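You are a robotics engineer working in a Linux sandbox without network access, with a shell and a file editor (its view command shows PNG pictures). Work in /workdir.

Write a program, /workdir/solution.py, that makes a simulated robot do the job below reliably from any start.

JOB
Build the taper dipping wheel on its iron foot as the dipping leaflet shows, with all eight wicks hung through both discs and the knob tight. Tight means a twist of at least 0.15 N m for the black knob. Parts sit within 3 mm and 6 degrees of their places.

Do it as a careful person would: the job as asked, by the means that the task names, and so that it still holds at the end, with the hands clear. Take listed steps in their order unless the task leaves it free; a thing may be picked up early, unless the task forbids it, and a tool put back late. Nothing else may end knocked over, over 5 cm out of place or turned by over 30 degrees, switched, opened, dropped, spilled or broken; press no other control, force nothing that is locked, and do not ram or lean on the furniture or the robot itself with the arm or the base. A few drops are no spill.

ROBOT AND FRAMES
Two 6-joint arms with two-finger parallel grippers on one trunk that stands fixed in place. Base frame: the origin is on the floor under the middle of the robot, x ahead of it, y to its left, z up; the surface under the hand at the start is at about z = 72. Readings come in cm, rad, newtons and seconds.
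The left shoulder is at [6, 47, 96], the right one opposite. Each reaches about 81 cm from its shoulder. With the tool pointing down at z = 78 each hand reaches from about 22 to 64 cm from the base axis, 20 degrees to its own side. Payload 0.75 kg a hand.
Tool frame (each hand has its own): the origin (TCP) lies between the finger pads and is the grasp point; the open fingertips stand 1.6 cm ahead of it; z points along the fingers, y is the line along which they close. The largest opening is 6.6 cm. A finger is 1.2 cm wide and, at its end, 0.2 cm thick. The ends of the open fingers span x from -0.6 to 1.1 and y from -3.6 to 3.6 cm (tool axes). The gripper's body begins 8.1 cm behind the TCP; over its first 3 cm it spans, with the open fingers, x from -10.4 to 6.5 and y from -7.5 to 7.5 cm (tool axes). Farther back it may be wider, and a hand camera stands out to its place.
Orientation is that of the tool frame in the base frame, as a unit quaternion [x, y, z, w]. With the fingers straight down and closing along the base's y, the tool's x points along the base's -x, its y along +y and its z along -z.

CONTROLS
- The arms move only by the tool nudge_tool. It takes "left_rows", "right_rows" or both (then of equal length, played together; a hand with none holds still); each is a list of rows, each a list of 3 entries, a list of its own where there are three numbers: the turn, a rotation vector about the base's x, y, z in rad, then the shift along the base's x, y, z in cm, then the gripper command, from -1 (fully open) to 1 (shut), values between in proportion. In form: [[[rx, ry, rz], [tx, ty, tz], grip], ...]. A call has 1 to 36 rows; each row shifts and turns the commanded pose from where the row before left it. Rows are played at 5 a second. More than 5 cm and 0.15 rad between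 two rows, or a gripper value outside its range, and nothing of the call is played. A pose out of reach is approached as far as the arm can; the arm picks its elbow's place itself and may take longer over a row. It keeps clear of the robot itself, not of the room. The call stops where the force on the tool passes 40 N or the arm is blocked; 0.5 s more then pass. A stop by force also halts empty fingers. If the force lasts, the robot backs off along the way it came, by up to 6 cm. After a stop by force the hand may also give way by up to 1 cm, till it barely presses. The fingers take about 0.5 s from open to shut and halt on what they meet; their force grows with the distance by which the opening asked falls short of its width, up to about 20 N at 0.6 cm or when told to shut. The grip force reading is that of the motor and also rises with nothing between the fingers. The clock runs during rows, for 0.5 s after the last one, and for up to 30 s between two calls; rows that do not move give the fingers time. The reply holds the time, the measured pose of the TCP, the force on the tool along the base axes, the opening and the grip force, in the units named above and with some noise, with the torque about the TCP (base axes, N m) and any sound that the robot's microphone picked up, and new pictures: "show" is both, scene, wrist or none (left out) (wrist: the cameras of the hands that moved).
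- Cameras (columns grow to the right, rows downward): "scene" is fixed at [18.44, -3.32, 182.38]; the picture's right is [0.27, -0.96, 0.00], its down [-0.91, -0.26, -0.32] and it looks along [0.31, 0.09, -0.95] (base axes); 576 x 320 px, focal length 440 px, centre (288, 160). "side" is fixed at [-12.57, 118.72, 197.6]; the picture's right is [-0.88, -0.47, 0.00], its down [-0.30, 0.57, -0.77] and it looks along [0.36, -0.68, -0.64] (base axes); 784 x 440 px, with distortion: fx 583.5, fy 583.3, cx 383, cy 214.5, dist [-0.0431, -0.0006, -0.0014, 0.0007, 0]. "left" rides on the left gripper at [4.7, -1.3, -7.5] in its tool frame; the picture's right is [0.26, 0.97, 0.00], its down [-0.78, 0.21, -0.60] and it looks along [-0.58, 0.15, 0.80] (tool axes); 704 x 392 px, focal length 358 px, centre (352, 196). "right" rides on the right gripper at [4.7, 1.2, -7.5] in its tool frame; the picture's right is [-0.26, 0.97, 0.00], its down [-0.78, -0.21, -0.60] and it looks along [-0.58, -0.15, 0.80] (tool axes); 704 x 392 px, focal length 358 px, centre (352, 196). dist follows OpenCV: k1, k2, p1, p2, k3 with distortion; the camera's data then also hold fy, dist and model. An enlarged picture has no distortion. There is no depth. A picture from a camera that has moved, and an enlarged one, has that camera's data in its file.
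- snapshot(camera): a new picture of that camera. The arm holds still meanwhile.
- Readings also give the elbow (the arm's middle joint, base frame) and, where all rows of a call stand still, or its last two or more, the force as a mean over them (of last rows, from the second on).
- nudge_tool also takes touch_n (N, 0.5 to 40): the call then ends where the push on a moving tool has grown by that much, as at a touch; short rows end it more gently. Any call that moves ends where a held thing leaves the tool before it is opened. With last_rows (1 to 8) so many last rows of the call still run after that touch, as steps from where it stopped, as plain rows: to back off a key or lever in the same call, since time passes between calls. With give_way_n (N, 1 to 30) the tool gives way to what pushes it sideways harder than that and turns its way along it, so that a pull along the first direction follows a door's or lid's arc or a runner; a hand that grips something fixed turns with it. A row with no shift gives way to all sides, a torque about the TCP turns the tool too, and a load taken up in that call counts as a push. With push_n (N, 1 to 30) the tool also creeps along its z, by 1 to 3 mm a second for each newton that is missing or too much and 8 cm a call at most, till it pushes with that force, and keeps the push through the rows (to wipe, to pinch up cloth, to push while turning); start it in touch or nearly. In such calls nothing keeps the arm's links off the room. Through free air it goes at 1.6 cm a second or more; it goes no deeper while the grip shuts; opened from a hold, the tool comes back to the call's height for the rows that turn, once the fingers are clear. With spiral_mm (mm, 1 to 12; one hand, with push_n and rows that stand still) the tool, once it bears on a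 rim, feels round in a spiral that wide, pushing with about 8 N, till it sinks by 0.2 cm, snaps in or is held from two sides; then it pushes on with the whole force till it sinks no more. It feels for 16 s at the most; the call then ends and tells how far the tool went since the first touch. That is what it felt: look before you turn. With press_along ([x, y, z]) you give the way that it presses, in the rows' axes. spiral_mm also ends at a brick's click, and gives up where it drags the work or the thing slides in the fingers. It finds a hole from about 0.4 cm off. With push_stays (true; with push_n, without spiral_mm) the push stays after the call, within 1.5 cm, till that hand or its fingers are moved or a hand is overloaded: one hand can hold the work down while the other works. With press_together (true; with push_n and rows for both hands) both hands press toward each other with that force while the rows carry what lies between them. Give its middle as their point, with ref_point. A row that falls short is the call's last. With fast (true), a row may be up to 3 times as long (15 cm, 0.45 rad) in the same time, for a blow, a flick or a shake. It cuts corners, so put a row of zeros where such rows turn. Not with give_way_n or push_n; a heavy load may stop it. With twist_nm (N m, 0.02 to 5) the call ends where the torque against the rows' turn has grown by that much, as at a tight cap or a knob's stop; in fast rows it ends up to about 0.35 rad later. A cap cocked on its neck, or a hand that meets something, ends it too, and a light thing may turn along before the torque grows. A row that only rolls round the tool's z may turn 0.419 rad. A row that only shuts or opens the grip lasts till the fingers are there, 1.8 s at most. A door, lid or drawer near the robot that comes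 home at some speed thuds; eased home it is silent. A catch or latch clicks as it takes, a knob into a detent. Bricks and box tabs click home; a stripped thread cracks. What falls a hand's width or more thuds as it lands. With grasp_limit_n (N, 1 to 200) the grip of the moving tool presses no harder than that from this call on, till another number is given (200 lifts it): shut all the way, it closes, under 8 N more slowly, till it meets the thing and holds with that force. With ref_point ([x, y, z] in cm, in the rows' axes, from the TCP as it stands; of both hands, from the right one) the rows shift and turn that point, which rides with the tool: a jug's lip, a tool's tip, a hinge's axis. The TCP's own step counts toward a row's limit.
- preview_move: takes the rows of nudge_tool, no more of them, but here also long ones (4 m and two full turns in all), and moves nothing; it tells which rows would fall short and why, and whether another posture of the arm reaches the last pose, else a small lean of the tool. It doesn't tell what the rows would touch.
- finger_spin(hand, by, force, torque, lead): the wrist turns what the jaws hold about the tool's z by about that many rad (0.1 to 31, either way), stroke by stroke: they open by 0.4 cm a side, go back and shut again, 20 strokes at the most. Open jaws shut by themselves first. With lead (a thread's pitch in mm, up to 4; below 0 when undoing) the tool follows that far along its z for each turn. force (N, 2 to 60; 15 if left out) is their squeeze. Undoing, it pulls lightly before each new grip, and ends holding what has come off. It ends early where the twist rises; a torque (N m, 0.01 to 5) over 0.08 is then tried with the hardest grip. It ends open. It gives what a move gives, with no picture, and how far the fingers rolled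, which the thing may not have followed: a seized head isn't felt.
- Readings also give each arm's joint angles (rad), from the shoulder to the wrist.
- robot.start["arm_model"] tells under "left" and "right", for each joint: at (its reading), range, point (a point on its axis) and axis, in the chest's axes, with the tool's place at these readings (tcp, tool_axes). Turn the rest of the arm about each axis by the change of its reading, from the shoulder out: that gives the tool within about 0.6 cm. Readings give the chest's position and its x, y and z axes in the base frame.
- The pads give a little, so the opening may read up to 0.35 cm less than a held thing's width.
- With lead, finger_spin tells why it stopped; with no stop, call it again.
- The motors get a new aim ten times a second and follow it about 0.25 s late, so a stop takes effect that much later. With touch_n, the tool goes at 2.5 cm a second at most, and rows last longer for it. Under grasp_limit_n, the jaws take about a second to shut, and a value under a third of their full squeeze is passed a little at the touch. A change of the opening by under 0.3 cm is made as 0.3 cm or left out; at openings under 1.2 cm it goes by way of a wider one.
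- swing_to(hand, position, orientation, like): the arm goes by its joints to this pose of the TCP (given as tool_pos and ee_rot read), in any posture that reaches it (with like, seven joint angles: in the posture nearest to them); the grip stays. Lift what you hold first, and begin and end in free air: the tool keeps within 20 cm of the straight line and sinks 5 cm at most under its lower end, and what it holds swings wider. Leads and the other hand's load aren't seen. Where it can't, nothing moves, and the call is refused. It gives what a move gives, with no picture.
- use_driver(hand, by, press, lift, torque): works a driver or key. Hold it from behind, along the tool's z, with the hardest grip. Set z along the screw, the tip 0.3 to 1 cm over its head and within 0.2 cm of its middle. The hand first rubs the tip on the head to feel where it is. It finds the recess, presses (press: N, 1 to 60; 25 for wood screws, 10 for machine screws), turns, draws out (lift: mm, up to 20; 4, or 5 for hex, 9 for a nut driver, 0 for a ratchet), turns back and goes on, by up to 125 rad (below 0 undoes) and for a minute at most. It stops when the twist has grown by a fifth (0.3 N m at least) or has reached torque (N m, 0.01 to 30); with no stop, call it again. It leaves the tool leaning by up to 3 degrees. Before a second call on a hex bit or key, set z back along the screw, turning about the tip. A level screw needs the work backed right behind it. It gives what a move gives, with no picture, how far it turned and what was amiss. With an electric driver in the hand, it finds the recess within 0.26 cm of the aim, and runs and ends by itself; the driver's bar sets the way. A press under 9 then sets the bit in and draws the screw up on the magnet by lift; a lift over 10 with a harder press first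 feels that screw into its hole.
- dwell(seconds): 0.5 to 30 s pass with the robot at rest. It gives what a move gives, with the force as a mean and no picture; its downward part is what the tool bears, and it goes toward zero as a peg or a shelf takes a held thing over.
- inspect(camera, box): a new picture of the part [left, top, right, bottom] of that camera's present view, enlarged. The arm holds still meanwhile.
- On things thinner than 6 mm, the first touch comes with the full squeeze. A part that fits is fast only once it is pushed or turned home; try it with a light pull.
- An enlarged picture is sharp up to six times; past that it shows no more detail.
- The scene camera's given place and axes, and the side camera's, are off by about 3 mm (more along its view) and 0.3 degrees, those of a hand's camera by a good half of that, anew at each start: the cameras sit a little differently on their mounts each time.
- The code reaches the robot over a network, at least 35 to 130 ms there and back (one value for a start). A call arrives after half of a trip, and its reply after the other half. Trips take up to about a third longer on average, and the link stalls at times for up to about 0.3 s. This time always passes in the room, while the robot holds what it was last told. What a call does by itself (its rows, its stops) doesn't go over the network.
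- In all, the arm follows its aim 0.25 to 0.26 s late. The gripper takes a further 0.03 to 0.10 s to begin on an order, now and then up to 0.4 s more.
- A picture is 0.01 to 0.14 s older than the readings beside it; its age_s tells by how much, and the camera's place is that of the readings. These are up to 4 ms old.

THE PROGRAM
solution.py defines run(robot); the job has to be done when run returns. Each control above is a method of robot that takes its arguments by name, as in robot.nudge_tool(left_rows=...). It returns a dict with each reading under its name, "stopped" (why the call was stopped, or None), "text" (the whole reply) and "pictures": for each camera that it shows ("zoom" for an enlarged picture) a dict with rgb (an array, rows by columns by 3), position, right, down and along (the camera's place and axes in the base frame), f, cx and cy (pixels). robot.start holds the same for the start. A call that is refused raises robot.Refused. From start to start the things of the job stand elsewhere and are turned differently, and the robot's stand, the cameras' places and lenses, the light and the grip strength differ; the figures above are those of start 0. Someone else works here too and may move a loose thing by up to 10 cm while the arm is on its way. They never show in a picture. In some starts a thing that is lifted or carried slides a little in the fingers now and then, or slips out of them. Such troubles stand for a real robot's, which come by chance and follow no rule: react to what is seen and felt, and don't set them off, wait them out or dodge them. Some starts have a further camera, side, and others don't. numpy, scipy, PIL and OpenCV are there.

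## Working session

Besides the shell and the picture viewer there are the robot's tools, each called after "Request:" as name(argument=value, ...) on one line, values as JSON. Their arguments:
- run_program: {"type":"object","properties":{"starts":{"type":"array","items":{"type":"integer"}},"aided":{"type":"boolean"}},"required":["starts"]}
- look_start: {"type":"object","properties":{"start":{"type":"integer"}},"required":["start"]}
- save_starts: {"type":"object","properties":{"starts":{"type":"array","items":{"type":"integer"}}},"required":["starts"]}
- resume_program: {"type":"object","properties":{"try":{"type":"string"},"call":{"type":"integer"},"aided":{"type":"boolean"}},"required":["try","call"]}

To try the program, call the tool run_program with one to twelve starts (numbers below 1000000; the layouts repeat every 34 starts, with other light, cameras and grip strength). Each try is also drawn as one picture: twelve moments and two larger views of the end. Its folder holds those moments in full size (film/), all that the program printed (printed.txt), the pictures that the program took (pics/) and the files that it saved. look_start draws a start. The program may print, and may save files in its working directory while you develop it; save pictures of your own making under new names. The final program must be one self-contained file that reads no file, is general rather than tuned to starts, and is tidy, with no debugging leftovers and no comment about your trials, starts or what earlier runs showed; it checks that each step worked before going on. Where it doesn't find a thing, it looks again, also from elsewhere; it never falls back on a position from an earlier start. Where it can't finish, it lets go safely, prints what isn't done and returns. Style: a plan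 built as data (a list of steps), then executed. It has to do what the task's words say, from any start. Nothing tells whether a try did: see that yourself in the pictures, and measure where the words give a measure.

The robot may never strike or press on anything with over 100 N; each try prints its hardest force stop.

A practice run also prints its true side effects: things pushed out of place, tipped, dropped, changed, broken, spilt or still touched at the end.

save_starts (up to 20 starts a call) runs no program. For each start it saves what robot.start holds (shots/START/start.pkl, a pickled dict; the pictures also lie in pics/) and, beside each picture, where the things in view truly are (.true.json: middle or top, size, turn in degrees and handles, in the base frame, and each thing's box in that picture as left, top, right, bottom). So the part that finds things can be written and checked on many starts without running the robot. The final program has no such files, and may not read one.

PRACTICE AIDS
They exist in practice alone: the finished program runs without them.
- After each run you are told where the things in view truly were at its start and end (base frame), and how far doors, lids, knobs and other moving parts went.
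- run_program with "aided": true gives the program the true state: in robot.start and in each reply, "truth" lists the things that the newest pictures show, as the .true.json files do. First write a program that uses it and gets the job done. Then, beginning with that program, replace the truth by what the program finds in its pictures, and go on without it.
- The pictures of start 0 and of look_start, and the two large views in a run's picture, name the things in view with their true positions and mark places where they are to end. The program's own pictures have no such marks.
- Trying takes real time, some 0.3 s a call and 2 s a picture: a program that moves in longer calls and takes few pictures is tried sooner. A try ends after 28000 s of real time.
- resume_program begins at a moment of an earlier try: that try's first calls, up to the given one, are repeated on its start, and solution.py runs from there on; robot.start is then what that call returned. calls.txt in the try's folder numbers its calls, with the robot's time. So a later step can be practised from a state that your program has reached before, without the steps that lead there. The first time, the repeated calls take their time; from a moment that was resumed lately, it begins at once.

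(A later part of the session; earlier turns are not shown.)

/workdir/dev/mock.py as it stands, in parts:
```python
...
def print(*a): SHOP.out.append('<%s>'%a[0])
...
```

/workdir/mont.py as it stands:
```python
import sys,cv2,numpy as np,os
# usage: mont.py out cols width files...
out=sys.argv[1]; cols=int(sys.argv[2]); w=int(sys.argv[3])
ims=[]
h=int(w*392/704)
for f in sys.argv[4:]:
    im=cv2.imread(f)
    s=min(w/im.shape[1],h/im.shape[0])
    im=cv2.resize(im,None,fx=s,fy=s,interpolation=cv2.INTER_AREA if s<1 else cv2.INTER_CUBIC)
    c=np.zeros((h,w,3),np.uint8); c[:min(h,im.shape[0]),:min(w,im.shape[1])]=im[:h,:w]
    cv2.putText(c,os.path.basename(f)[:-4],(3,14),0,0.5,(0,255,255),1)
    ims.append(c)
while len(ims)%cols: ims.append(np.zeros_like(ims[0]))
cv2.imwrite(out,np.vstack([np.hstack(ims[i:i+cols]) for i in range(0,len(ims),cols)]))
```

Request:
run_program(starts=[20,21,22,23,24,25,26,27,28,29], aided=false)

```text
start 20: the program ran to its end; ended at 1174 s after 610 calls; force stops 0; side effects: none; picture: runs/022_start20/film.png
truly, at the start (base frame, cm): square post middle [41.0, 41.0, 79.9], turned -90.0 degrees; red guide disc middle [40.3, -12.6, 73.6], turned -91.0 degrees; blue wick disc middle [38.1, -27.1, 73.7], turned -150.0 degrees; wooden sleeve middle [49.7, -33.1, 74.9], turned -64.0 degrees; white keeper disc middle [56.0, -16.2, 73.4], turned -64.0 degrees; weighted wick middle [50.0, 43.5, 79.0], turned 0.0 degrees; weighted wick middle [50.0, 38.5, 79.0], turned 0.0 degrees; weighted wick middle [50.0, 33.5, 79.0], turned 0.0 degrees; weighted wick middle [50.0, 28.5, 79.0], turned 0.0 degrees; weighted wick middle [55.0, 43.5, 79.0], turned 0.0 degrees; weighted wick middle [55.0, 38.5, 79.0], turned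 0.0 degrees; weighted wick middle [55.0, 33.5, 79.0], turned 0.0 degrees; weighted wick middle [55.0, 28.5, 79.0], turned 0.0 degrees; black knob middle [32.4, 30.5, 73.5], turned -83.0 degrees; wick rack board middle [47.0, 36.0, 77.4], turned -90.0 degrees; iron foot middle [47.0, 5.0, 73.7], turned -90.0 degrees
truly, at the end (base frame, cm): square post middle [47.0, 5.0, 80.8], turned -178.0 degrees; red guide disc middle [47.0, 5.0, 77.5], turned -180.0 degrees; blue wick disc middle [47.0, 5.0, 84.2], turned 0.0 degrees; wooden sleeve middle [47.0, 5.0, 80.8], turned 91.0 degrees; white keeper disc middle [47.0, 5.0, 86.1], turned 1.0 degrees; weighted wick middle [47.1, 9.4, 79.9], turned -48.0 degrees; weighted wick middle [47.0, 0.6, 79.9], turned 33.0 degrees; weighted wick middle [51.6, 5.0, 79.9], turned -14.0 degrees; weighted wick middle [42.6, 5.1, 79.9], turned -17.0 degrees; weighted wick middle [44.0, 8.2, 79.9], turned -50.0 degrees; weighted wick middle [50.2, 1.9, 79.9], turned 1.0 degrees; weighted wick middle [50.3, 8.2, 79.9], turned -15.0 degrees; weighted wick middle [43.9, 2.0, 79.9], turned -15.0 degrees; black knob middle [47.0, 5.0, 88.5], turned 51.0 degrees; wick rack board middle [47.2, 36.0, 77.4], turned -90.0 degrees; disc board middle [47.0, -19.9, 72.3], turned -91.0 degrees
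done: find the parts
done: stand the post in the foot
done: slide the red disc onto the post
done: slide the sleeve onto the post
done: slide the blue disc onto the post
done: hang wick 1 through both discs
done: hang wick 2 through both discs
done: hang wick 3 through both discs
done: hang wick 4 through both discs
done: hang wick 5 through both discs
done: hang wick 6 through both discs
done: hang wick 7 through both discs
done: hang wick 8 through both discs
done: slide the white keeper onto the post
done: screw the knob on tight
done: turn the wheel square with its foot
done: check the whole wheel

start 21: the program ran to its end; ended at 1181 s after 628 calls; force stops 0; side effects: none; picture: runs/022_start21/film.png
truly, at the start (base frame, cm): square post middle [36.0, 41.0, 79.9], turned -90.0 degrees; red guide disc middle [36.9, -19.7, 73.6], turned -59.0 degrees; blue wick disc middle [31.2, -35.4, 73.6], turned 84.0 degrees; wooden sleeve middle [45.3, -33.1, 74.9], turned -180.0 degrees; white keeper disc middle [53.0, -14.1, 73.4], turned -132.0 degrees; weighted wick middle [45.0, 43.5, 79.0], turned 0.0 degrees; weighted wick middle [45.0, 38.5, 79.0], turned 0.0 degrees; weighted wick middle [45.0, 33.5, 79.0], turned 0.0 degrees; weighted wick middle [45.0, 28.5, 79.0], turned 0.0 degrees; weighted wick middle [50.0, 43.5, 79.0], turned 0.0 degrees; weighted wick middle [50.0, 38.5, 79.0], turned 0.0 degrees; weighted wick middle [50.0, 33.5, 79.0], turned 0.0 degrees; black knob middle [27.6, 33.3, 73.5], turned -169.0 degrees; iron foot middle [42.0, 5.0, 73.7], turned -90.0 degrees; wick rack board middle [42.0, 36.0, 77.4], turned -90.0 degrees; disc board middle [42.0, -20.0, 72.3], turned -90.0 degrees
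truly, at the end (base frame, cm): square post middle [42.0, 5.0, 80.8], turned -178.0 degrees; red guide disc middle [42.0, 5.0, 77.5], turned 89.0 degrees; blue wick disc middle [42.0, 5.0, 84.2], turned 179.0 degrees; wooden sleeve middle [42.0, 5.0, 80.8], turned 89.0 degrees; white keeper disc middle [42.0, 5.0, 86.1], turned -90.0 degrees; weighted wick middle [42.1, 9.5, 79.9], turned -46.0 degrees; weighted wick middle [41.8, 0.6, 79.9], turned -91.0 degrees; weighted wick middle [46.4, 5.0, 79.9], turned -21.0 degrees; weighted wick middle [37.6, 5.1, 79.9], turned -48.0 degrees; weighted wick middle [39.0, 8.3, 79.9], turned -61.0 degrees; weighted wick middle [45.0, 1.8, 79.9], turned -50.0 degrees; weighted wick middle [38.8, 2.0, 79.9], turned -34.0 degrees; black knob middle [42.0, 5.0, 88.5], turned 97.0 degrees; wick rack board middle [42.0, 36.0, 77.4], turned -90.0 degrees; disc board middle [42.0, -20.0, 72.3], turned -90.0 degrees; sticky-footed wick middle [50.0, 60.1, 75.7], turned 0.0 degrees
done: find the parts
done: stand the post in the foot
done: slide the red disc onto the post
done: slide the sleeve onto the post
done: slide the blue disc onto the post
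done: hang wick 1 through both discs
done: hang wick 2 through both discs
done: hang wick 3 through both discs
done: hang wick 4 through both discs
done: hang wick 5 through both discs
done: hang wick 6 through both discs
done: hang wick 7 through both discs
done: hang wick 8 through both discs
done: slide the white keeper onto the post
done: screw the knob on tight
done: turn the wheel square with its foot
done: check the whole wheel

start 22: the program ran to its end; ended at 1187 s after 602 calls; force stops 0; side effects: none; picture: runs/022_start22/film.png
truly, at the start (base frame, cm): square post middle [30.6, 40.2, 79.9], turned -95.0 degrees; red guide disc middle [30.8, -11.5, 73.6], turned -6.0 degrees; blue wick disc middle [30.0, -32.0, 73.7], turned 107.0 degrees; wooden sleeve middle [44.7, -32.5, 74.9], turned -125.0 degrees; white keeper disc middle [50.5, -11.3, 73.4], turned 107.0 degrees; weighted wick middle [39.8, 42.0, 79.0], turned -5.0 degrees; weighted wick middle [39.4, 37.0, 79.0], turned -5.0 degrees; weighted wick middle [39.0, 32.0, 79.0], turned -5.0 degrees; weighted wick middle [38.6, 27.0, 79.0], turned -5.0 degrees; weighted wick middle [44.8, 41.6, 79.0], turned -5.0 degrees; weighted wick middle [44.4, 36.6, 79.0], turned -5.0 degrees; weighted wick middle [44.0, 31.6, 79.0], turned -5.0 degrees; weighted wick middle [43.6, 26.6, 79.0], turned -5.0 degrees; black knob middle [26.2, 26.7, 74.1], turned -138.0 degrees; iron foot middle [37.0, 5.0, 73.7], turned -90.0 degrees; wick rack board middle [36.2, 34.7, 77.4], turned -95.0 degrees
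truly, at the end (base frame, cm): square post middle [37.0, 5.0, 80.8], turned -180.0 degrees; red guide disc middle [37.0, 5.0, 77.5], turned 91.0 degrees; blue wick disc middle [37.0, 5.0, 84.2], turned -90.0 degrees; wooden sleeve middle [37.0, 5.0, 80.8], turned 1.0 degrees; white keeper disc middle [36.9, 5.0, 86.1], turned 90.0 degrees; weighted wick middle [37.0, 9.4, 79.9], turned -64.0 degrees; weighted wick middle [37.0, 0.6, 79.9], turned -46.0 degrees; weighted wick middle [41.5, 5.0, 79.9], turned -31.0 degrees; weighted wick middle [32.6, 5.1, 79.9], turned -29.0 degrees; weighted wick middle [33.9, 8.1, 79.9], turned -49.0 degrees; weighted wick middle [40.2, 1.9, 79.9], turned -58.0 degrees; weighted wick middle [40.2, 8.1, 79.9], turned -1.0 degrees; weighted wick middle [33.9, 1.9, 79.9], turned -60.0 degrees; black knob middle [37.0, 5.0, 88.5], turned -108.0 degrees; wick rack board middle [36.3, 34.7, 77.4], turned -94.0 degrees; disc board middle [39.1, -20.3, 72.3], turned -92.0 degrees
done: find the parts
done: stand the post in the foot
done: slide the red disc onto the post
done: slide the sleeve onto the post
done: slide the blue disc onto the post
done: hang wick 1 through both discs
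done: hang wick 2 through both discs
done: hang wick 3 through both discs
done: hang wick 4 through both discs
done: hang wick 5 through both discs
done: hang wick 6 through both discs
done: hang wick 7 through both discs
done: hang wick 8 through both discs
done: slide the white keeper onto the post
done: screw the knob on tight
done: turn the wheel square with its foot
done: check the whole wheel

start 23: the program ran to its end; ended at 1133 s after 589 calls; force stops 0; side effects: none; picture: runs/022_start23/film.png
truly, at the start (base frame, cm): square post middle [41.0, 36.0, 79.9], turned -90.0 degrees; red guide disc middle [40.9, -14.8, 73.6], turned -90.0 degrees; blue wick disc middle [37.7, -38.2, 73.7], turned -44.0 degrees; wooden sleeve middle [43.0, -26.9, 74.9], turned 168.0 degrees; white keeper disc middle [63.7, -14.2, 73.2], turned -38.0 degrees; weighted wick middle [50.0, 38.5, 79.0], turned 0.0 degrees; weighted wick middle [50.0, 33.5, 79.0], turned 0.0 degrees; weighted wick middle [50.0, 28.5, 79.0], turned 0.0 degrees; weighted wick middle [50.0, 23.5, 79.0], turned 0.0 degrees; weighted wick middle [55.0, 38.5, 79.0], turned 0.0 degrees; weighted wick middle [55.0, 33.5, 79.0], turned 0.0 degrees; weighted wick middle [55.0, 28.5, 79.0], turned 0.0 degrees; weighted wick middle [55.0, 23.5, 79.0], turned 0.0 degrees; black knob middle [30.0, 33.5, 73.5], turned 163.0 degrees; wick rack board middle [47.0, 31.0, 77.4], turned -90.0 degrees; iron foot middle [47.0, 0.0, 73.7], turned -90.0 degrees
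truly, at the end (base frame, cm): square post middle [47.0, 0.0, 80.8], turned -88.0 degrees; red guide disc middle [47.0, 0.0, 77.5], turned -178.0 degrees; blue wick disc middle [47.0, 0.0, 84.2], turned -88.0 degrees; wooden sleeve middle [47.0, 0.0, 80.8], turned 92.0 degrees; white keeper disc middle [47.0, 0.0, 86.1], turned 1.0 degrees; weighted wick middle [47.0, -4.5, 79.9], turned 34.0 degrees; weighted wick middle [46.8, 4.5, 79.9], turned -27.0 degrees; weighted wick middle [42.5, 0.0, 79.9], turned -16.0 degrees; weighted wick middle [51.3, 0.1, 79.9], turned 48.0 degrees; weighted wick middle [50.1, -3.0, 79.9], turned 4.0 degrees; weighted wick middle [43.7, 3.2, 79.9], turned -39.0 degrees; weighted wick middle [43.8, -3.1, 79.9], turned -59.0 degrees; weighted wick middle [49.9, 3.2, 79.9], turned -30.0 degrees; black knob middle [47.0, 0.0, 88.5], turned 86.0 degrees; wick rack board middle [47.0, 31.0, 77.4], turned -90.0 degrees; disc board middle [47.0, -25.0, 72.3], turned -90.0 degrees
done: find the parts
done: stand the post in the foot
done: slide the red disc onto the post
done: slide the sleeve onto the post
done: slide the blue disc onto the post
done: hang wick 1 through both discs
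done: hang wick 2 through both discs
done: hang wick 3 through both discs
done: hang wick 4 through both discs
done: hang wick 5 through both discs
done: hang wick 6 through both discs
done: hang wick 7 through both discs
done: hang wick 8 through both discs
done: slide the white keeper onto the post
done: screw the knob on tight
done: turn the wheel square with its foot
done: check the whole wheel

start 24: the program ran to its end; ended at 1168 s after 604 calls; force stops 0; side effects: none; picture: runs/022_start24/film.png
truly, at the start (base frame, cm): square post middle [41.3, 36.5, 79.9], turned -90.0 degrees; red guide disc middle [41.4, -16.8, 73.6], turned -90.0 degrees; blue wick disc middle [36.3, -33.4, 73.7], turned -127.0 degrees; wooden sleeve middle [53.5, -37.9, 74.9], turned -152.0 degrees; white keeper disc middle [64.1, -10.2, 73.2], turned 8.0 degrees; weighted wick middle [50.3, 39.0, 79.0], turned 0.0 degrees; weighted wick middle [50.3, 34.0, 79.0], turned 0.0 degrees; weighted wick middle [50.3, 29.0, 79.0], turned 0.0 degrees; weighted wick middle [50.3, 24.0, 79.0], turned 0.0 degrees; weighted wick middle [55.3, 38.9, 79.0], turned 0.0 degrees; weighted wick middle [55.3, 33.9, 79.0], turned 0.0 degrees; weighted wick middle [55.3, 28.9, 79.0], turned 0.0 degrees; weighted wick middle [55.3, 23.9, 79.0], turned 0.0 degrees; black knob middle [30.1, 41.3, 73.5], turned -21.0 degrees; wick rack board middle [47.3, 31.5, 77.4], turned -90.0 degrees; iron foot middle [47.0, 0.0, 73.7], turned -90.0 degrees
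truly, at the end (base frame, cm): square post middle [47.0, 0.0, 80.8], turned -178.0 degrees; red guide disc middle [47.0, 0.0, 77.5], turned 179.0 degrees; blue wick disc middle [47.0, 0.0, 84.2], turned 180.0 degrees; wooden sleeve middle [47.0, 0.0, 80.8], turned 180.0 degrees; white keeper disc middle [47.0, 0.0, 86.1], turned 91.0 degrees; weighted wick middle [47.0, -4.4, 79.9], turned -103.0 degrees; weighted wick middle [47.1, 4.3, 79.9], turned -30.0 degrees; weighted wick middle [42.5, 0.1, 79.9], turned -30.0 degrees; weighted wick middle [51.4, -0.2, 79.9], turned -136.0 degrees; weighted wick middle [50.1, -3.2, 79.9], turned -75.0 degrees; weighted wick middle [44.0, 3.2, 79.9], turned -33.0 degrees; weighted wick middle [43.8, -3.1, 79.9], turned -47.0 degrees; weighted wick middle [50.3, 3.0, 79.9], turned -33.0 degrees; black knob middle [47.0, 0.0, 88.5], turned -115.0 degrees; wick rack board middle [47.4, 31.5, 77.4], turned -90.0 degrees; disc board middle [48.2, -24.0, 72.3], turned -90.0 degrees
done: find the parts
done: stand the post in the foot
done: slide the red disc onto the post
done: slide the sleeve onto the post
done: slide the blue disc onto the post
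done: hang wick 1 through both discs
done: hang wick 2 through both discs
done: hang wick 3 through both discs
done: hang wick 4 through both discs
done: hang wick 5 through both discs
done: hang wick 6 through both discs
done: hang wick 7 through both discs
done: hang wick 8 through both discs
done: slide the white keeper onto the post
done: screw the knob on tight
done: turn the wheel square with its foot
done: check the whole wheel

start 25: the program ran to its end; ended at 1180 s after 627 calls; force stops 0; side effects: none; picture: runs/022_start25/film.png
truly, at the start (base frame, cm): square post middle [40.7, 36.3, 79.9], turned -96.0 degrees; red guide disc middle [38.3, -19.4, 73.6], turned 149.0 degrees; blue wick disc middle [35.9, -39.9, 73.7], turned -85.0 degrees; wooden sleeve middle [52.4, -38.9, 74.9], turned 36.0 degrees; white keeper disc middle [64.3, -19.3, 73.2], turned -90.0 degrees; weighted wick middle [49.9, 37.9, 79.0], turned -6.0 degrees; weighted wick middle [49.4, 32.9, 79.0], turned -6.0 degrees; weighted wick middle [48.9, 27.9, 79.0], turned -6.0 degrees; weighted wick middle [48.4, 23.0, 79.0], turned -6.0 degrees; weighted wick middle [54.9, 37.4, 79.0], turned -6.0 degrees; weighted wick middle [54.4, 32.4, 79.0], turned -6.0 degrees; weighted wick middle [53.9, 27.4, 79.0], turned -6.0 degrees; weighted wick middle [53.3, 22.4, 79.0], turned -6.0 degrees; black knob middle [30.3, 25.6, 73.5], turned 137.0 degrees; wick rack board middle [46.2, 30.7, 77.4], turned -96.0 degrees; iron foot middle [47.0, 0.0, 73.7], turned -90.0 degrees
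truly, at the end (base frame, cm): square post middle [47.0, 0.0, 80.8], turned -89.0 degrees; red guide disc middle [47.0, 0.0, 77.5], turned 90.0 degrees; blue wick disc middle [47.0, 0.0, 84.2], turned 90.0 degrees; wooden sleeve middle [47.0, 0.0, 80.8], turned 0.0 degrees; white keeper disc middle [47.0, 0.0, 86.1], turned -90.0 degrees; weighted wick middle [46.9, 4.5, 79.9], turned -47.0 degrees; weighted wick middle [46.9, -4.4, 79.9], turned 96.0 degrees; weighted wick middle [51.4, 0.0, 79.9], turned 42.0 degrees; weighted wick middle [42.7, 0.1, 79.9], turned -19.0 degrees; weighted wick middle [43.9, 3.4, 79.9], turned -43.0 degrees; weighted wick middle [50.1, -3.2, 79.9], turned 4.0 degrees; weighted wick middle [50.1, 3.1, 79.9], turned -47.0 degrees; weighted wick middle [43.9, -3.1, 79.9], turned -19.0 degrees; black knob middle [47.0, 0.0, 88.5], turned 54.0 degrees; wick rack board middle [46.2, 30.7, 77.4], turned -96.0 degrees; disc board middle [46.6, -28.0, 72.3], turned -91.0 degrees
done: find the parts
done: stand the post in the foot
done: slide the red disc onto the post
done: slide the sleeve onto the post
done: slide the blue disc onto the post
done: hang wick 1 through both discs
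done: hang wick 2 through both discs
done: hang wick 3 through both discs
done: hang wick 4 through both discs
done: hang wick 5 through both discs
done: hang wick 6 through both discs
done: hang wick 7 through both discs
done: hang wick 8 through both discs
done: slide the white keeper onto the post
done: screw the knob on tight
done: turn the wheel square with its foot
done: check the whole wheel

start 26: the program ran to its end; ended at 1247 s after 661 calls; force stops 0; side effects: none; picture: runs/022_start26/film.png
truly, at the start (base frame, cm): square post middle [41.0, 36.0, 79.9], turned -90.0 degrees; red guide disc middle [42.1, -19.8, 73.6], turned 74.0 degrees; blue wick disc middle [46.0, -43.4, 73.5], turned -80.0 degrees; wooden sleeve middle [56.1, -34.0, 74.9], turned -92.0 degrees; white keeper disc middle [66.4, -31.0, 73.2], turned -180.0 degrees; weighted wick middle [50.0, 38.5, 79.0], turned 0.0 degrees; weighted wick middle [50.0, 33.5, 79.0], turned 0.0 degrees; weighted wick middle [50.0, 28.5, 79.0], turned 0.0 degrees; weighted wick middle [50.0, 23.5, 79.0], turned 0.0 degrees; weighted wick middle [55.0, 38.5, 79.0], turned 0.0 degrees; weighted wick middle [55.0, 33.5, 79.0], turned 0.0 degrees; weighted wick middle [55.0, 28.5, 79.0], turned 0.0 degrees; weighted wick middle [55.0, 23.5, 79.0], turned 0.0 degrees; black knob middle [33.4, 21.2, 73.6], turned 88.0 degrees; wick rack board middle [47.0, 31.0, 77.4], turned -90.0 degrees; iron foot middle [47.0, 0.0, 73.7], turned -90.0 degrees
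truly, at the end (base frame, cm): square post middle [47.0, 0.0, 80.8], turned 91.0 degrees; red guide disc middle [47.0, 0.1, 77.5], turned 0.0 degrees; blue wick disc middle [47.0, 0.0, 84.2], turned 90.0 degrees; wooden sleeve middle [47.0, 0.0, 80.8], turned -90.0 degrees; white keeper disc middle [47.0, 0.0, 86.1], turned 180.0 degrees; weighted wick middle [46.9, 4.6, 79.9], turned -29.0 degrees; weighted wick middle [46.9, -4.4, 79.9], turned 177.0 degrees; weighted wick middle [51.4, 0.0, 79.9], turned -153.0 degrees; weighted wick middle [42.4, 0.2, 79.9], turned -14.0 degrees; weighted wick middle [43.8, 3.3, 79.9], turned -33.0 degrees; weighted wick middle [50.1, -3.1, 79.9], turned -62.0 degrees; weighted wick middle [50.0, 3.2, 79.9], turned -46.0 degrees; weighted wick middle [43.7, -3.1, 79.9], turned -45.0 degrees; black knob middle [47.0, 0.0, 88.5], turned -18.0 degrees; wick rack board middle [47.0, 31.0, 77.4], turned -90.0 degrees; disc board middle [49.4, -26.6, 72.3], turned -92.0 degrees
done: find the parts
done: stand the post in the foot
done: slide the red disc onto the post
done: slide the sleeve onto the post
done: slide the blue disc onto the post
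done: hang wick 1 through both discs
done: hang wick 2 through both discs
done: hang wick 3 through both discs
done: hang wick 4 through both discs
done: hang wick 5 through both discs
done: hang wick 6 through both discs
done: hang wick 7 through both discs
done: hang wick 8 through both discs
white keeper: the white keeper is not where it was
done: slide the white keeper onto the post
knob: the knob cannot be seen over its seat
done: screw the knob on tight
done: turn the wheel square with its foot
done: check the whole wheel

start 27: the program ran to its end; ended at 1109 s after 611 calls; force stops 0; side effects: none; picture: runs/022_start27/film.png
truly, at the start (base frame, cm): square post middle [35.4, 47.8, 79.9], turned -98.0 degrees; red guide disc middle [39.8, -8.6, 73.6], turned -33.0 degrees; blue wick disc middle [37.2, -29.4, 73.7], turned 179.0 degrees; wooden sleeve middle [47.1, -27.2, 74.9], turned -100.0 degrees; white keeper disc middle [55.4, -4.8, 73.4], turned 12.0 degrees; weighted wick middle [44.6, 49.1, 79.0], turned -8.0 degrees; weighted wick middle [43.9, 44.1, 79.0], turned -8.0 degrees; weighted wick middle [43.3, 39.2, 79.0], turned -8.0 degrees; weighted wick middle [42.6, 34.2, 79.0], turned -8.0 degrees; weighted wick middle [49.6, 48.4, 79.0], turned -8.0 degrees; weighted wick middle [48.9, 43.4, 79.0], turned -8.0 degrees; weighted wick middle [48.2, 38.5, 79.0], turned -8.0 degrees; weighted wick middle [47.6, 33.5, 79.0], turned -8.0 degrees; black knob middle [24.8, 31.9, 73.5], turned 168.0 degrees; iron foot middle [42.0, 10.0, 73.7], turned -90.0 degrees; wick rack board middle [40.6, 42.0, 77.4], turned -98.0 degrees
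truly, at the end (base frame, cm): square post middle [42.0, 10.0, 80.8], turned -89.0 degrees; red guide disc middle [42.0, 10.0, 77.5], turned 1.0 degrees; blue wick disc middle [42.0, 10.0, 84.2], turned -89.0 degrees; wooden sleeve middle [42.0, 10.0, 80.8], turned -179.0 degrees; white keeper disc middle [42.0, 10.0, 86.1], turned 1.0 degrees; weighted wick middle [46.5, 10.1, 79.9], turned -43.0 degrees; weighted wick middle [37.5, 10.0, 79.9], turned -31.0 degrees; weighted wick middle [42.1, 5.6, 79.9], turned -44.0 degrees; weighted wick middle [42.1, 14.5, 79.9], turned -47.0 degrees; weighted wick middle [45.2, 13.1, 79.9], turned -44.0 degrees; weighted wick middle [38.8, 6.8, 79.9], turned -45.0 degrees; weighted wick middle [45.2, 6.9, 79.9], turned -44.0 degrees; weighted wick middle [38.9, 13.1, 79.9], turned -29.0 degrees; black knob middle [42.0, 10.0, 88.5], turned -155.0 degrees; wick rack board middle [40.6, 42.1, 77.4], turned -98.0 degrees; disc board middle [40.9, -15.1, 72.3], turned -92.0 degrees
done: find the parts
done: stand the post in the foot
done: slide the red disc onto the post
done: slide the sleeve onto the post
done: slide the blue disc onto the post
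done: hang wick 1 through both discs
done: hang wick 2 through both discs
done: hang wick 3 through both discs
done: hang wick 4 through both discs
done: hang wick 5 through both discs
done: hang wick 6 through both discs
done: hang wick 7 through both discs
done: hang wick 8 through both discs
done: slide the white keeper onto the post
done: screw the knob on tight
done: turn the wheel square with its foot
done: check the whole wheel

start 28: the program ran to its end; ended at 1144 s after 618 calls; force stops 0; side effects: none; picture: runs/022_start28/film.png
truly, at the start (base frame, cm): square post middle [41.8, 40.8, 79.9], turned -95.0 degrees; red guide disc middle [41.3, -16.7, 73.6], turned -35.0 degrees; blue wick disc middle [35.2, -34.1, 73.7], turned -16.0 degrees; wooden sleeve middle [50.4, -33.9, 74.9], turned -58.0 degrees; white keeper disc middle [59.2, -24.2, 73.3], turned -101.0 degrees; weighted wick middle [51.0, 42.5, 79.0], turned -5.0 degrees; weighted wick middle [50.6, 37.5, 79.0], turned -5.0 degrees; weighted wick middle [50.1, 32.6, 79.0], turned -5.0 degrees; weighted wick middle [49.7, 27.6, 79.0], turned -5.0 degrees; weighted wick middle [56.0, 42.1, 79.0], turned -5.0 degrees; weighted wick middle [55.5, 37.1, 79.0], turned -5.0 degrees; weighted wick middle [55.1, 32.1, 79.0], turned -5.0 degrees; weighted wick middle [54.7, 27.2, 79.0], turned -5.0 degrees; black knob middle [41.8, 35.1, 74.1], turned -85.0 degrees; wick rack board middle [47.4, 35.3, 77.4], turned -95.0 degrees; iron foot middle [47.0, 5.0, 73.7], turned -90.0 degrees
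truly, at the end (base frame, cm): square post middle [47.0, 5.0, 80.8], turned -179.0 degrees; red guide disc middle [46.9, 5.0, 77.5], turned -90.0 degrees; blue wick disc middle [47.0, 5.0, 84.2], turned -90.0 degrees; wooden sleeve middle [47.0, 5.0, 80.8], turned 91.0 degrees; white keeper disc middle [47.0, 5.0, 86.1], turned -90.0 degrees; weighted wick middle [46.9, 0.7, 79.9], turned -40.0 degrees; weighted wick middle [47.0, 9.4, 79.9], turned -46.0 degrees; weighted wick middle [42.5, 5.0, 79.9], turned -24.0 degrees; weighted wick middle [51.5, 5.0, 79.9], turned -28.0 degrees; weighted wick middle [50.1, 2.0, 79.9], turned -72.0 degrees; weighted wick middle [43.9, 8.1, 79.9], turned -47.0 degrees; weighted wick middle [43.8, 2.0, 79.9], turned -27.0 degrees; weighted wick middle [50.2, 8.1, 79.9], turned -21.0 degrees; black knob middle [47.0, 5.0, 88.5], turned -127.0 degrees; wick rack board middle [47.4, 35.3, 77.4], turned -95.0 degrees; disc board middle [43.8, -21.8, 72.3], turned -84.0 degrees
done: find the parts
done: stand the post in the foot
red disc: the fingers missed the red disc
done: slide the red disc onto the post
done: slide the sleeve onto the post
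done: slide the blue disc onto the post
done: hang wick 1 through both discs
done: hang wick 2 through both discs
done: hang wick 3 through both discs
done: hang wick 4 through both discs
done: hang wick 5 through both discs
done: hang wick 6 through both discs
done: hang wick 7 through both discs
done: hang wick 8 through both discs
done: slide the white keeper onto the post
done: screw the knob on tight
done: turn the wheel square with its foot
done: check the whole wheel

start 29: the program ran to its end; ended at 1195 s after 616 calls; force stops 0; side effects: none; picture: runs/022_start29/film.png
truly, at the start (base frame, cm): square post middle [45.0, 39.0, 79.9], turned -83.0 degrees; red guide disc middle [48.5, -13.2, 73.6], turned 62.0 degrees; blue wick disc middle [42.0, -31.2, 73.7], turned -124.0 degrees; wooden sleeve middle [55.3, -36.3, 73.4], turned -179.0 degrees; white keeper disc middle [63.4, -23.4, 73.4], turned 2.0 degrees; weighted wick middle [53.6, 42.6, 79.0], turned 7.0 degrees; weighted wick middle [54.2, 37.7, 79.0], turned 7.0 degrees; weighted wick middle [54.9, 32.7, 79.0], turned 7.0 degrees; weighted wick middle [55.5, 27.8, 79.0], turned 7.0 degrees; weighted wick middle [58.6, 43.3, 79.0], turned 7.0 degrees; weighted wick middle [59.2, 38.3, 79.0], turned 7.0 degrees; weighted wick middle [59.8, 33.3, 79.0], turned 7.0 degrees; weighted wick middle [60.5, 28.4, 79.0], turned 7.0 degrees; black knob middle [35.6, 39.7, 73.5], turned -97.0 degrees; wick rack board middle [51.6, 34.8, 77.4], turned -83.0 degrees; iron foot middle [52.0, 5.0, 73.7], turned -90.0 degrees
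truly, at the end (base frame, cm): square post middle [52.0, 5.0, 80.8], turned 3.0 degrees; red guide disc middle [52.0, 5.0, 77.5], turned 1.0 degrees; blue wick disc middle [52.0, 5.0, 84.2], turned 180.0 degrees; wooden sleeve middle [52.0, 5.0, 80.8], turned -90.0 degrees; white keeper disc middle [52.0, 5.0, 86.1], turned 92.0 degrees; weighted wick middle [52.0, 0.6, 79.9], turned -47.0 degrees; weighted wick middle [52.0, 9.4, 79.9], turned -30.0 degrees; weighted wick middle [47.6, 5.0, 79.9], turned -17.0 degrees; weighted wick middle [56.5, 5.0, 79.9], turned -134.0 degrees; weighted wick middle [55.2, 2.0, 79.9], turned -73.0 degrees; weighted wick middle [48.9, 8.1, 79.9], turned -31.0 degrees; weighted wick middle [48.8, 1.9, 79.9], turned -45.0 degrees; weighted wick middle [55.2, 8.1, 79.9], turned -16.0 degrees; black knob middle [52.0, 5.0, 88.5], turned 26.0 degrees; wick rack board middle [51.5, 34.8, 77.4], turned -83.0 degrees; disc board middle [51.8, -19.4, 72.3], turned -91.0 degrees
done: find the parts
done: stand the post in the foot
done: slide the red disc onto the post
done: slide the sleeve onto the post
done: slide the blue disc onto the post
done: hang wick 1 through both discs
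done: hang wick 2 through both discs
done: hang wick 3 through both discs
done: hang wick 4 through both discs
done: hang wick 5 through both discs
done: hang wick 6 through both discs
done: hang wick 7 through both discs
done: hang wick 8 through both discs
done: slide the white keeper onto the post
done: screw the knob on tight
done: turn the wheel square with its foot
done: check the whole wheel
```

View /workdir/runs/022_start21/film.png

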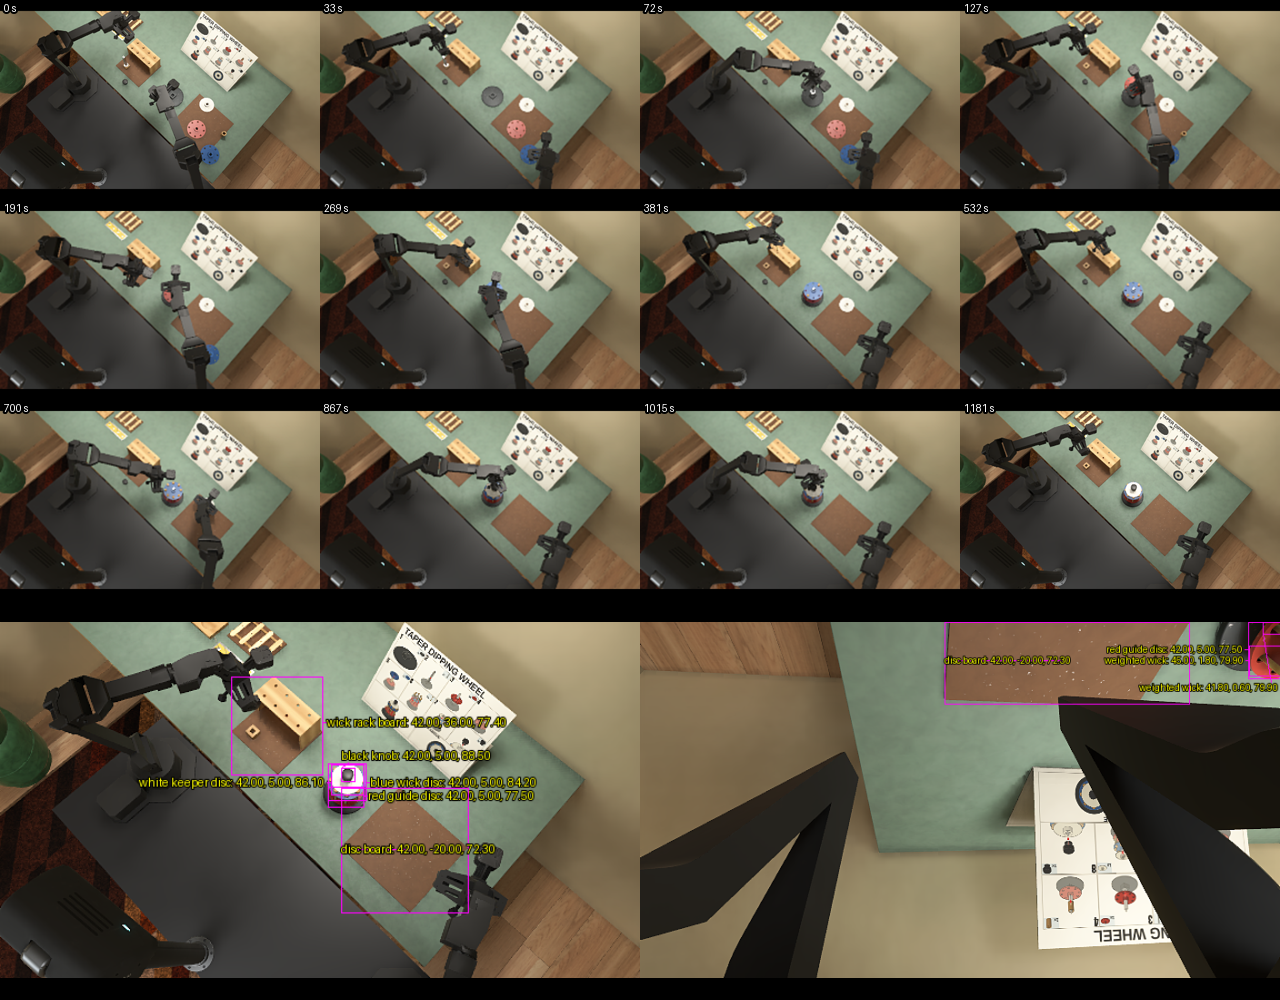

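```bash
cd /workdir && cmp solution.py bak/final_022.py && ls runs/022_start21 runs/022_start21/film && ls runs/022_start21/pics | wc -l && ls runs/022_start21/pics | head -20 && grep -rl "sticky" shots start0 runs --include=*.json --include=*.txt 2>/dev/null | head; ls shots
```

```text
runs/022_start21:
calls.txt
film
film.png
pics
printed.txt
solution.py

runs/022_start21/film:
00_0s.png
01_33s.png
02_72s.png
03_127s.png
04_191s.png
05_269s.png
06_381s.png
07_532s.png
08_700s.png
09_867s.png
10_1015s.png
11_1181s.png
242
000_left.json
000_left.png
000_right.json
000_right.png
000_scene.json
000_scene.png
000_side.json
000_side.png
004_scene.json
004_scene.png
005_zoom.json
005_zoom.png
006_zoom.json
006_zoom.png
007_zoom.json
007_zoom.png
008_zoom.json
008_zoom.png
009_zoom.json
009_zoom.png
shots/19/pics/000_side.true.json
shots/19/pics/000_scene.true.json
shots/19/pics/000_right.true.json
shots/19/pics/000_left.true.json
shots/12/pics/000_side.true.json
shots/12/pics/000_scene.true.json
shots/12/pics/000_right.true.json
shots/12/pics/000_left.true.json
0
1
10
11
12
13
14
15
16
17
18
19
2
3
4
5
6
7
8
9
```

```bash
cd /workdir && grep -o '[^{}]*sticky[^{}]*' shots/19/pics/000_side.true.json shots/12/pics/000_side.true.json | cut -c1-400; ls runs/022_start21/pics/*.png | tail -8; tail -25 runs/022_start21/calls.txt | cut -c1-140; F=$(ls runs/022_start21/pics/*.png | tail -4); python3 mont.py /tmp/m21.png 2 700 $F runs/022_start21/pics/000_side.png runs/022_start21/film/11_1181s.png
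```

```text
shots/19/pics/000_side.true.json:"name": "sticky-footed wick", "centre": [45.0, 55.1, 75.7], "size": [1.5, 1.5, 6.7], "yaw": 0.0, "tilt": 0, "foot_top_z": [72.4, 79.1]
shots/12/pics/000_side.true.json:"name": "sticky-footed wick", "centre": [50.0, 55.1, 75.7], "size": [1.5, 1.5, 6.7], "yaw": 0.0, "tilt": 0, "foot_top_z": [72.4, 79.1]
runs/022_start21/pics/648_zoom.png
runs/022_start21/pics/650_zoom.png
runs/022_start21/pics/659_zoom.png
runs/022_start21/pics/661_zoom.png
runs/022_start21/pics/669_zoom.png
runs/022_start21/pics/671_zoom.png
runs/022_start21/pics/679_zoom.png
runs/022_start21/pics/681_zoom.png
604 1136.2 s inspect
605 1138.2 s nudge_tool
606 1139.8 s nudge_tool
607 1141.2 s nudge_tool
608 1142.5 s nudge_tool
609 1143.7 s nudge_tool
610 1146.1 s nudge_tool
611 1148.9 s nudge_tool
612 1149.0 s inspect
613 1152.1 s nudge_tool
614 1152.2 s inspect
615 1154.2 s nudge_tool
616 1155.7 s nudge_tool
617 1157.1 s nudge_tool
618 1158.5 s nudge_tool
619 1159.9 s nudge_tool
620 1162.2 s nudge_tool
621 1166.4 s nudge_tool
622 1166.5 s inspect
623 1170.6 s nudge_tool
624 1170.6 s inspect
625 1172.2 s nudge_tool
626 1175.7 s nudge_tool
627 1176.8 s nudge_tool
628 1180.6 s nudge_tool
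```

View /tmp/m21.png

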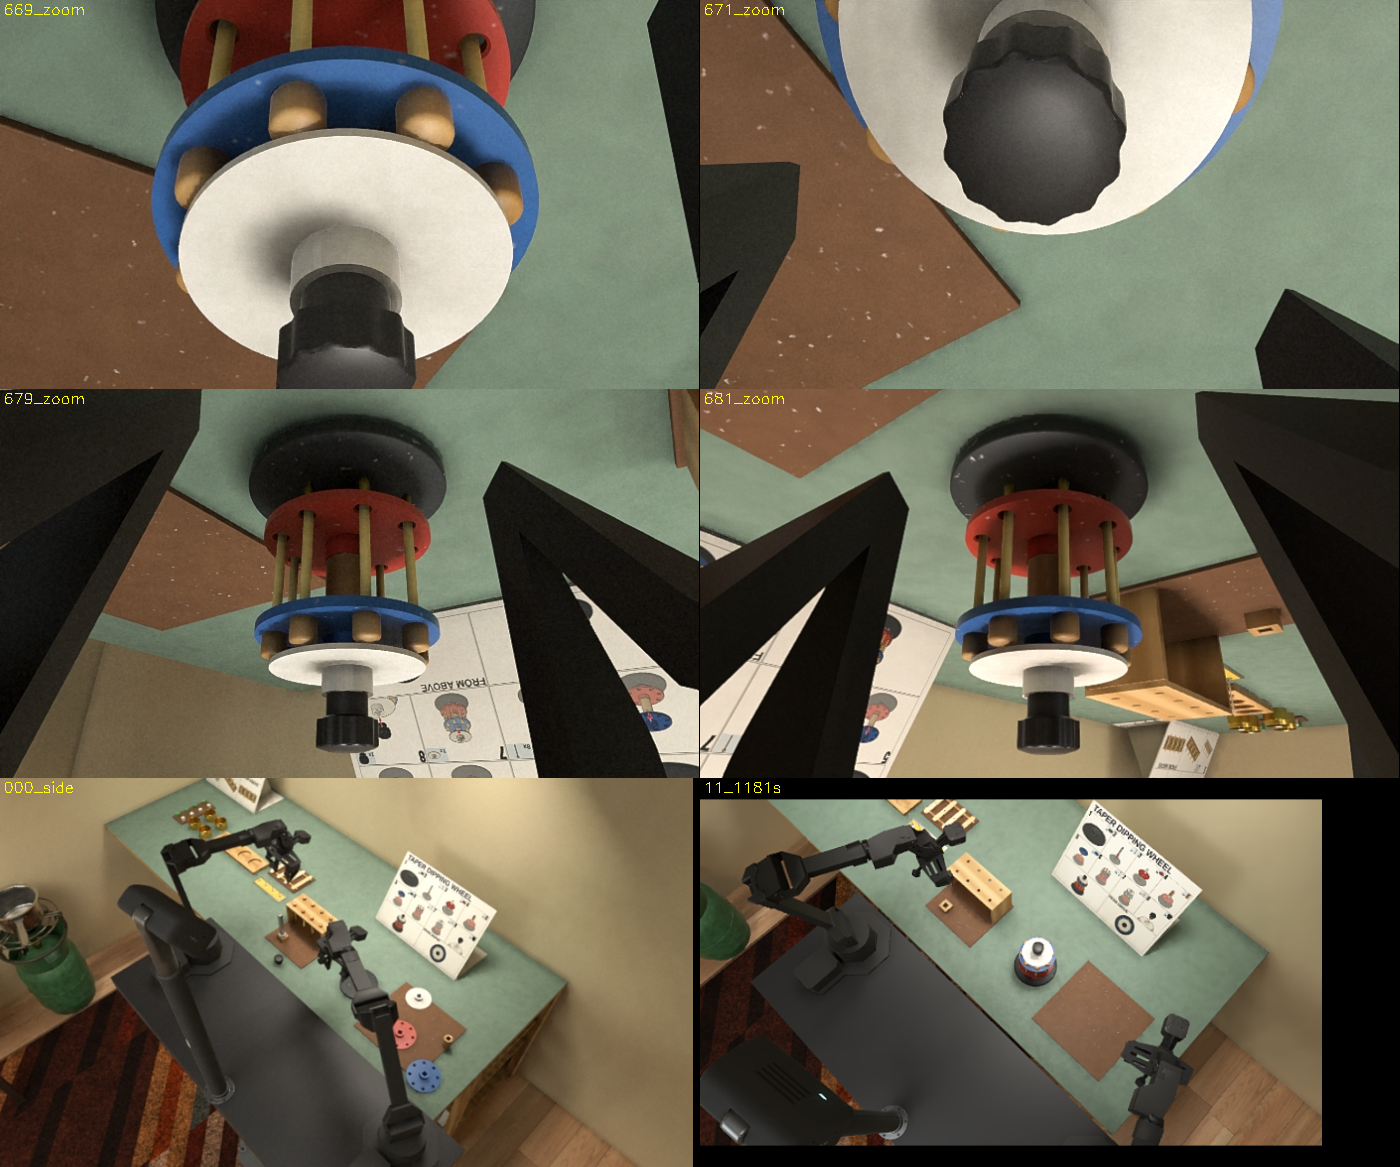

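```bash
cd /workdir && python3 - <<'EOF'
import glob,os
fs=sorted(glob.glob('runs/022_start21/pics/*.png'))
print([os.path.basename(f)[:-4] for f in fs[70:110]])
EOF
F=$(ls runs/022_start21/pics/*.png | sed -n '88,99p'); python3 mont.py /tmp/m21.png 3 470 $F
```

```text
['251_zoom', '253_zoom', '256_zoom', '265_zoom', '268_zoom', '271_zoom', '278_zoom', '280_zoom', '291_zoom', '294_zoom', '297_zoom', '304_zoom', '307_zoom', '310_zoom', '317_zoom', '319_zoom', '322_zoom', '330_zoom', '332_zoom', '334_zoom', '344_zoom', '346_zoom', '349_zoom', '357_zoom', '359_zoom', '361_zoom', '369_zoom', '371_zoom', '374_zoom', '381_zoom', '383_zoom', '385_zoom', '397_zoom', '399_zoom', '402_zoom', '406_zoom', '409_zoom', '417_zoom', '419_zoom', '426_zoom']
```

View /tmp/m21.png

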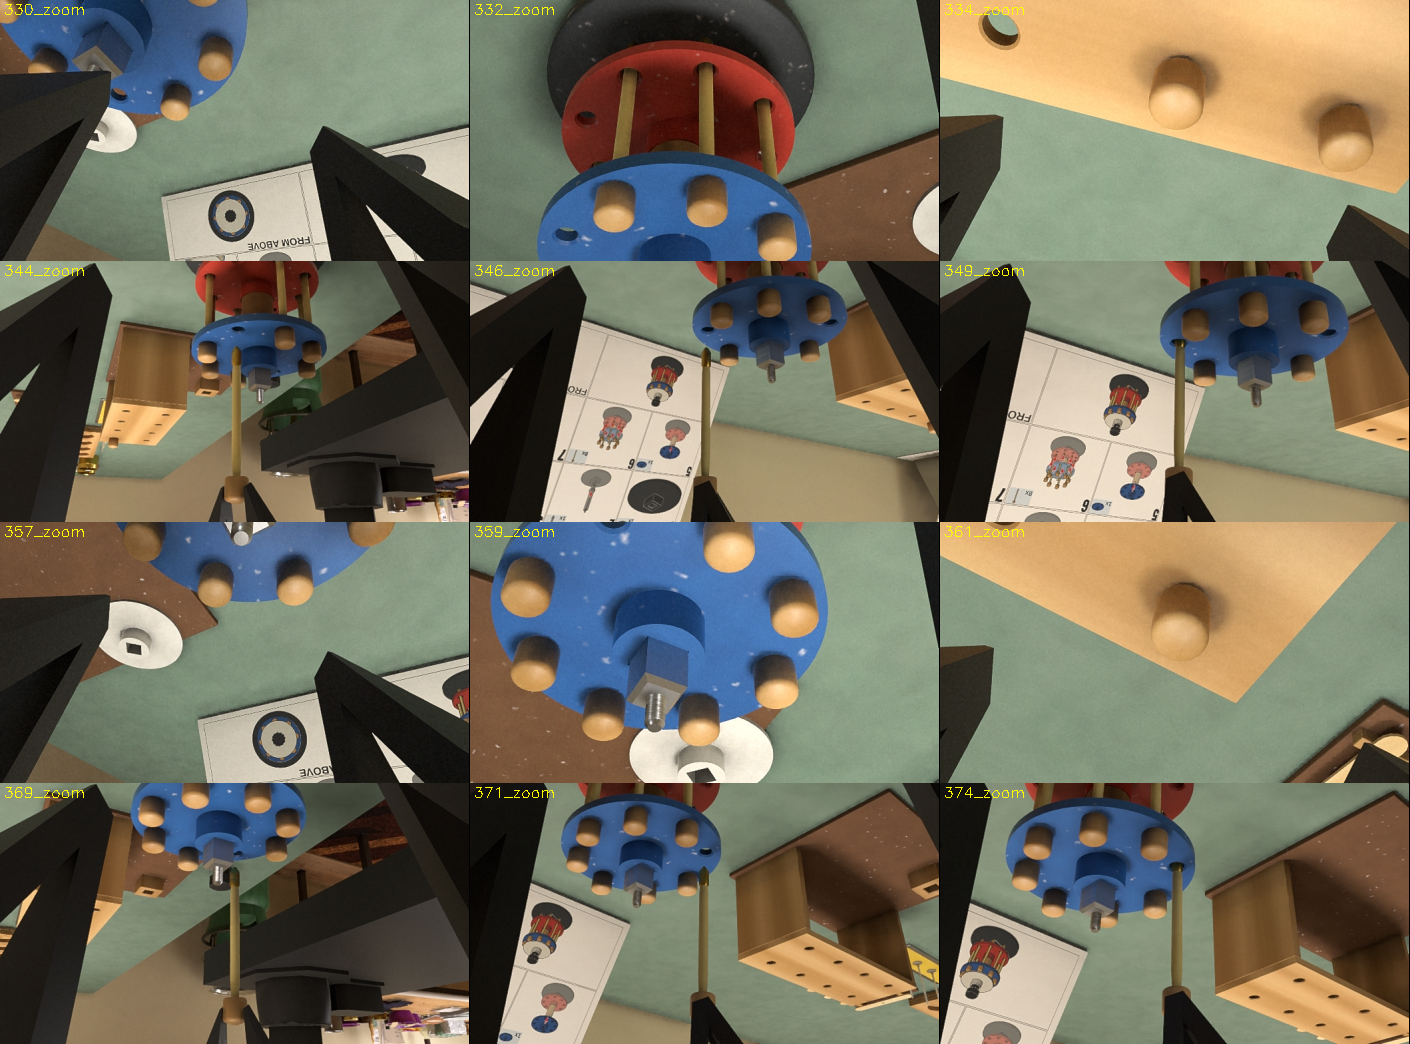

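```bash
cd /workdir && P=runs/022_start21/pics; python3 mont.py /tmp/m21.png 2 600 $P/383_zoom.png $P/397_zoom.png $P/399_zoom.png $P/402_zoom.png
```

```text
(no output)
```

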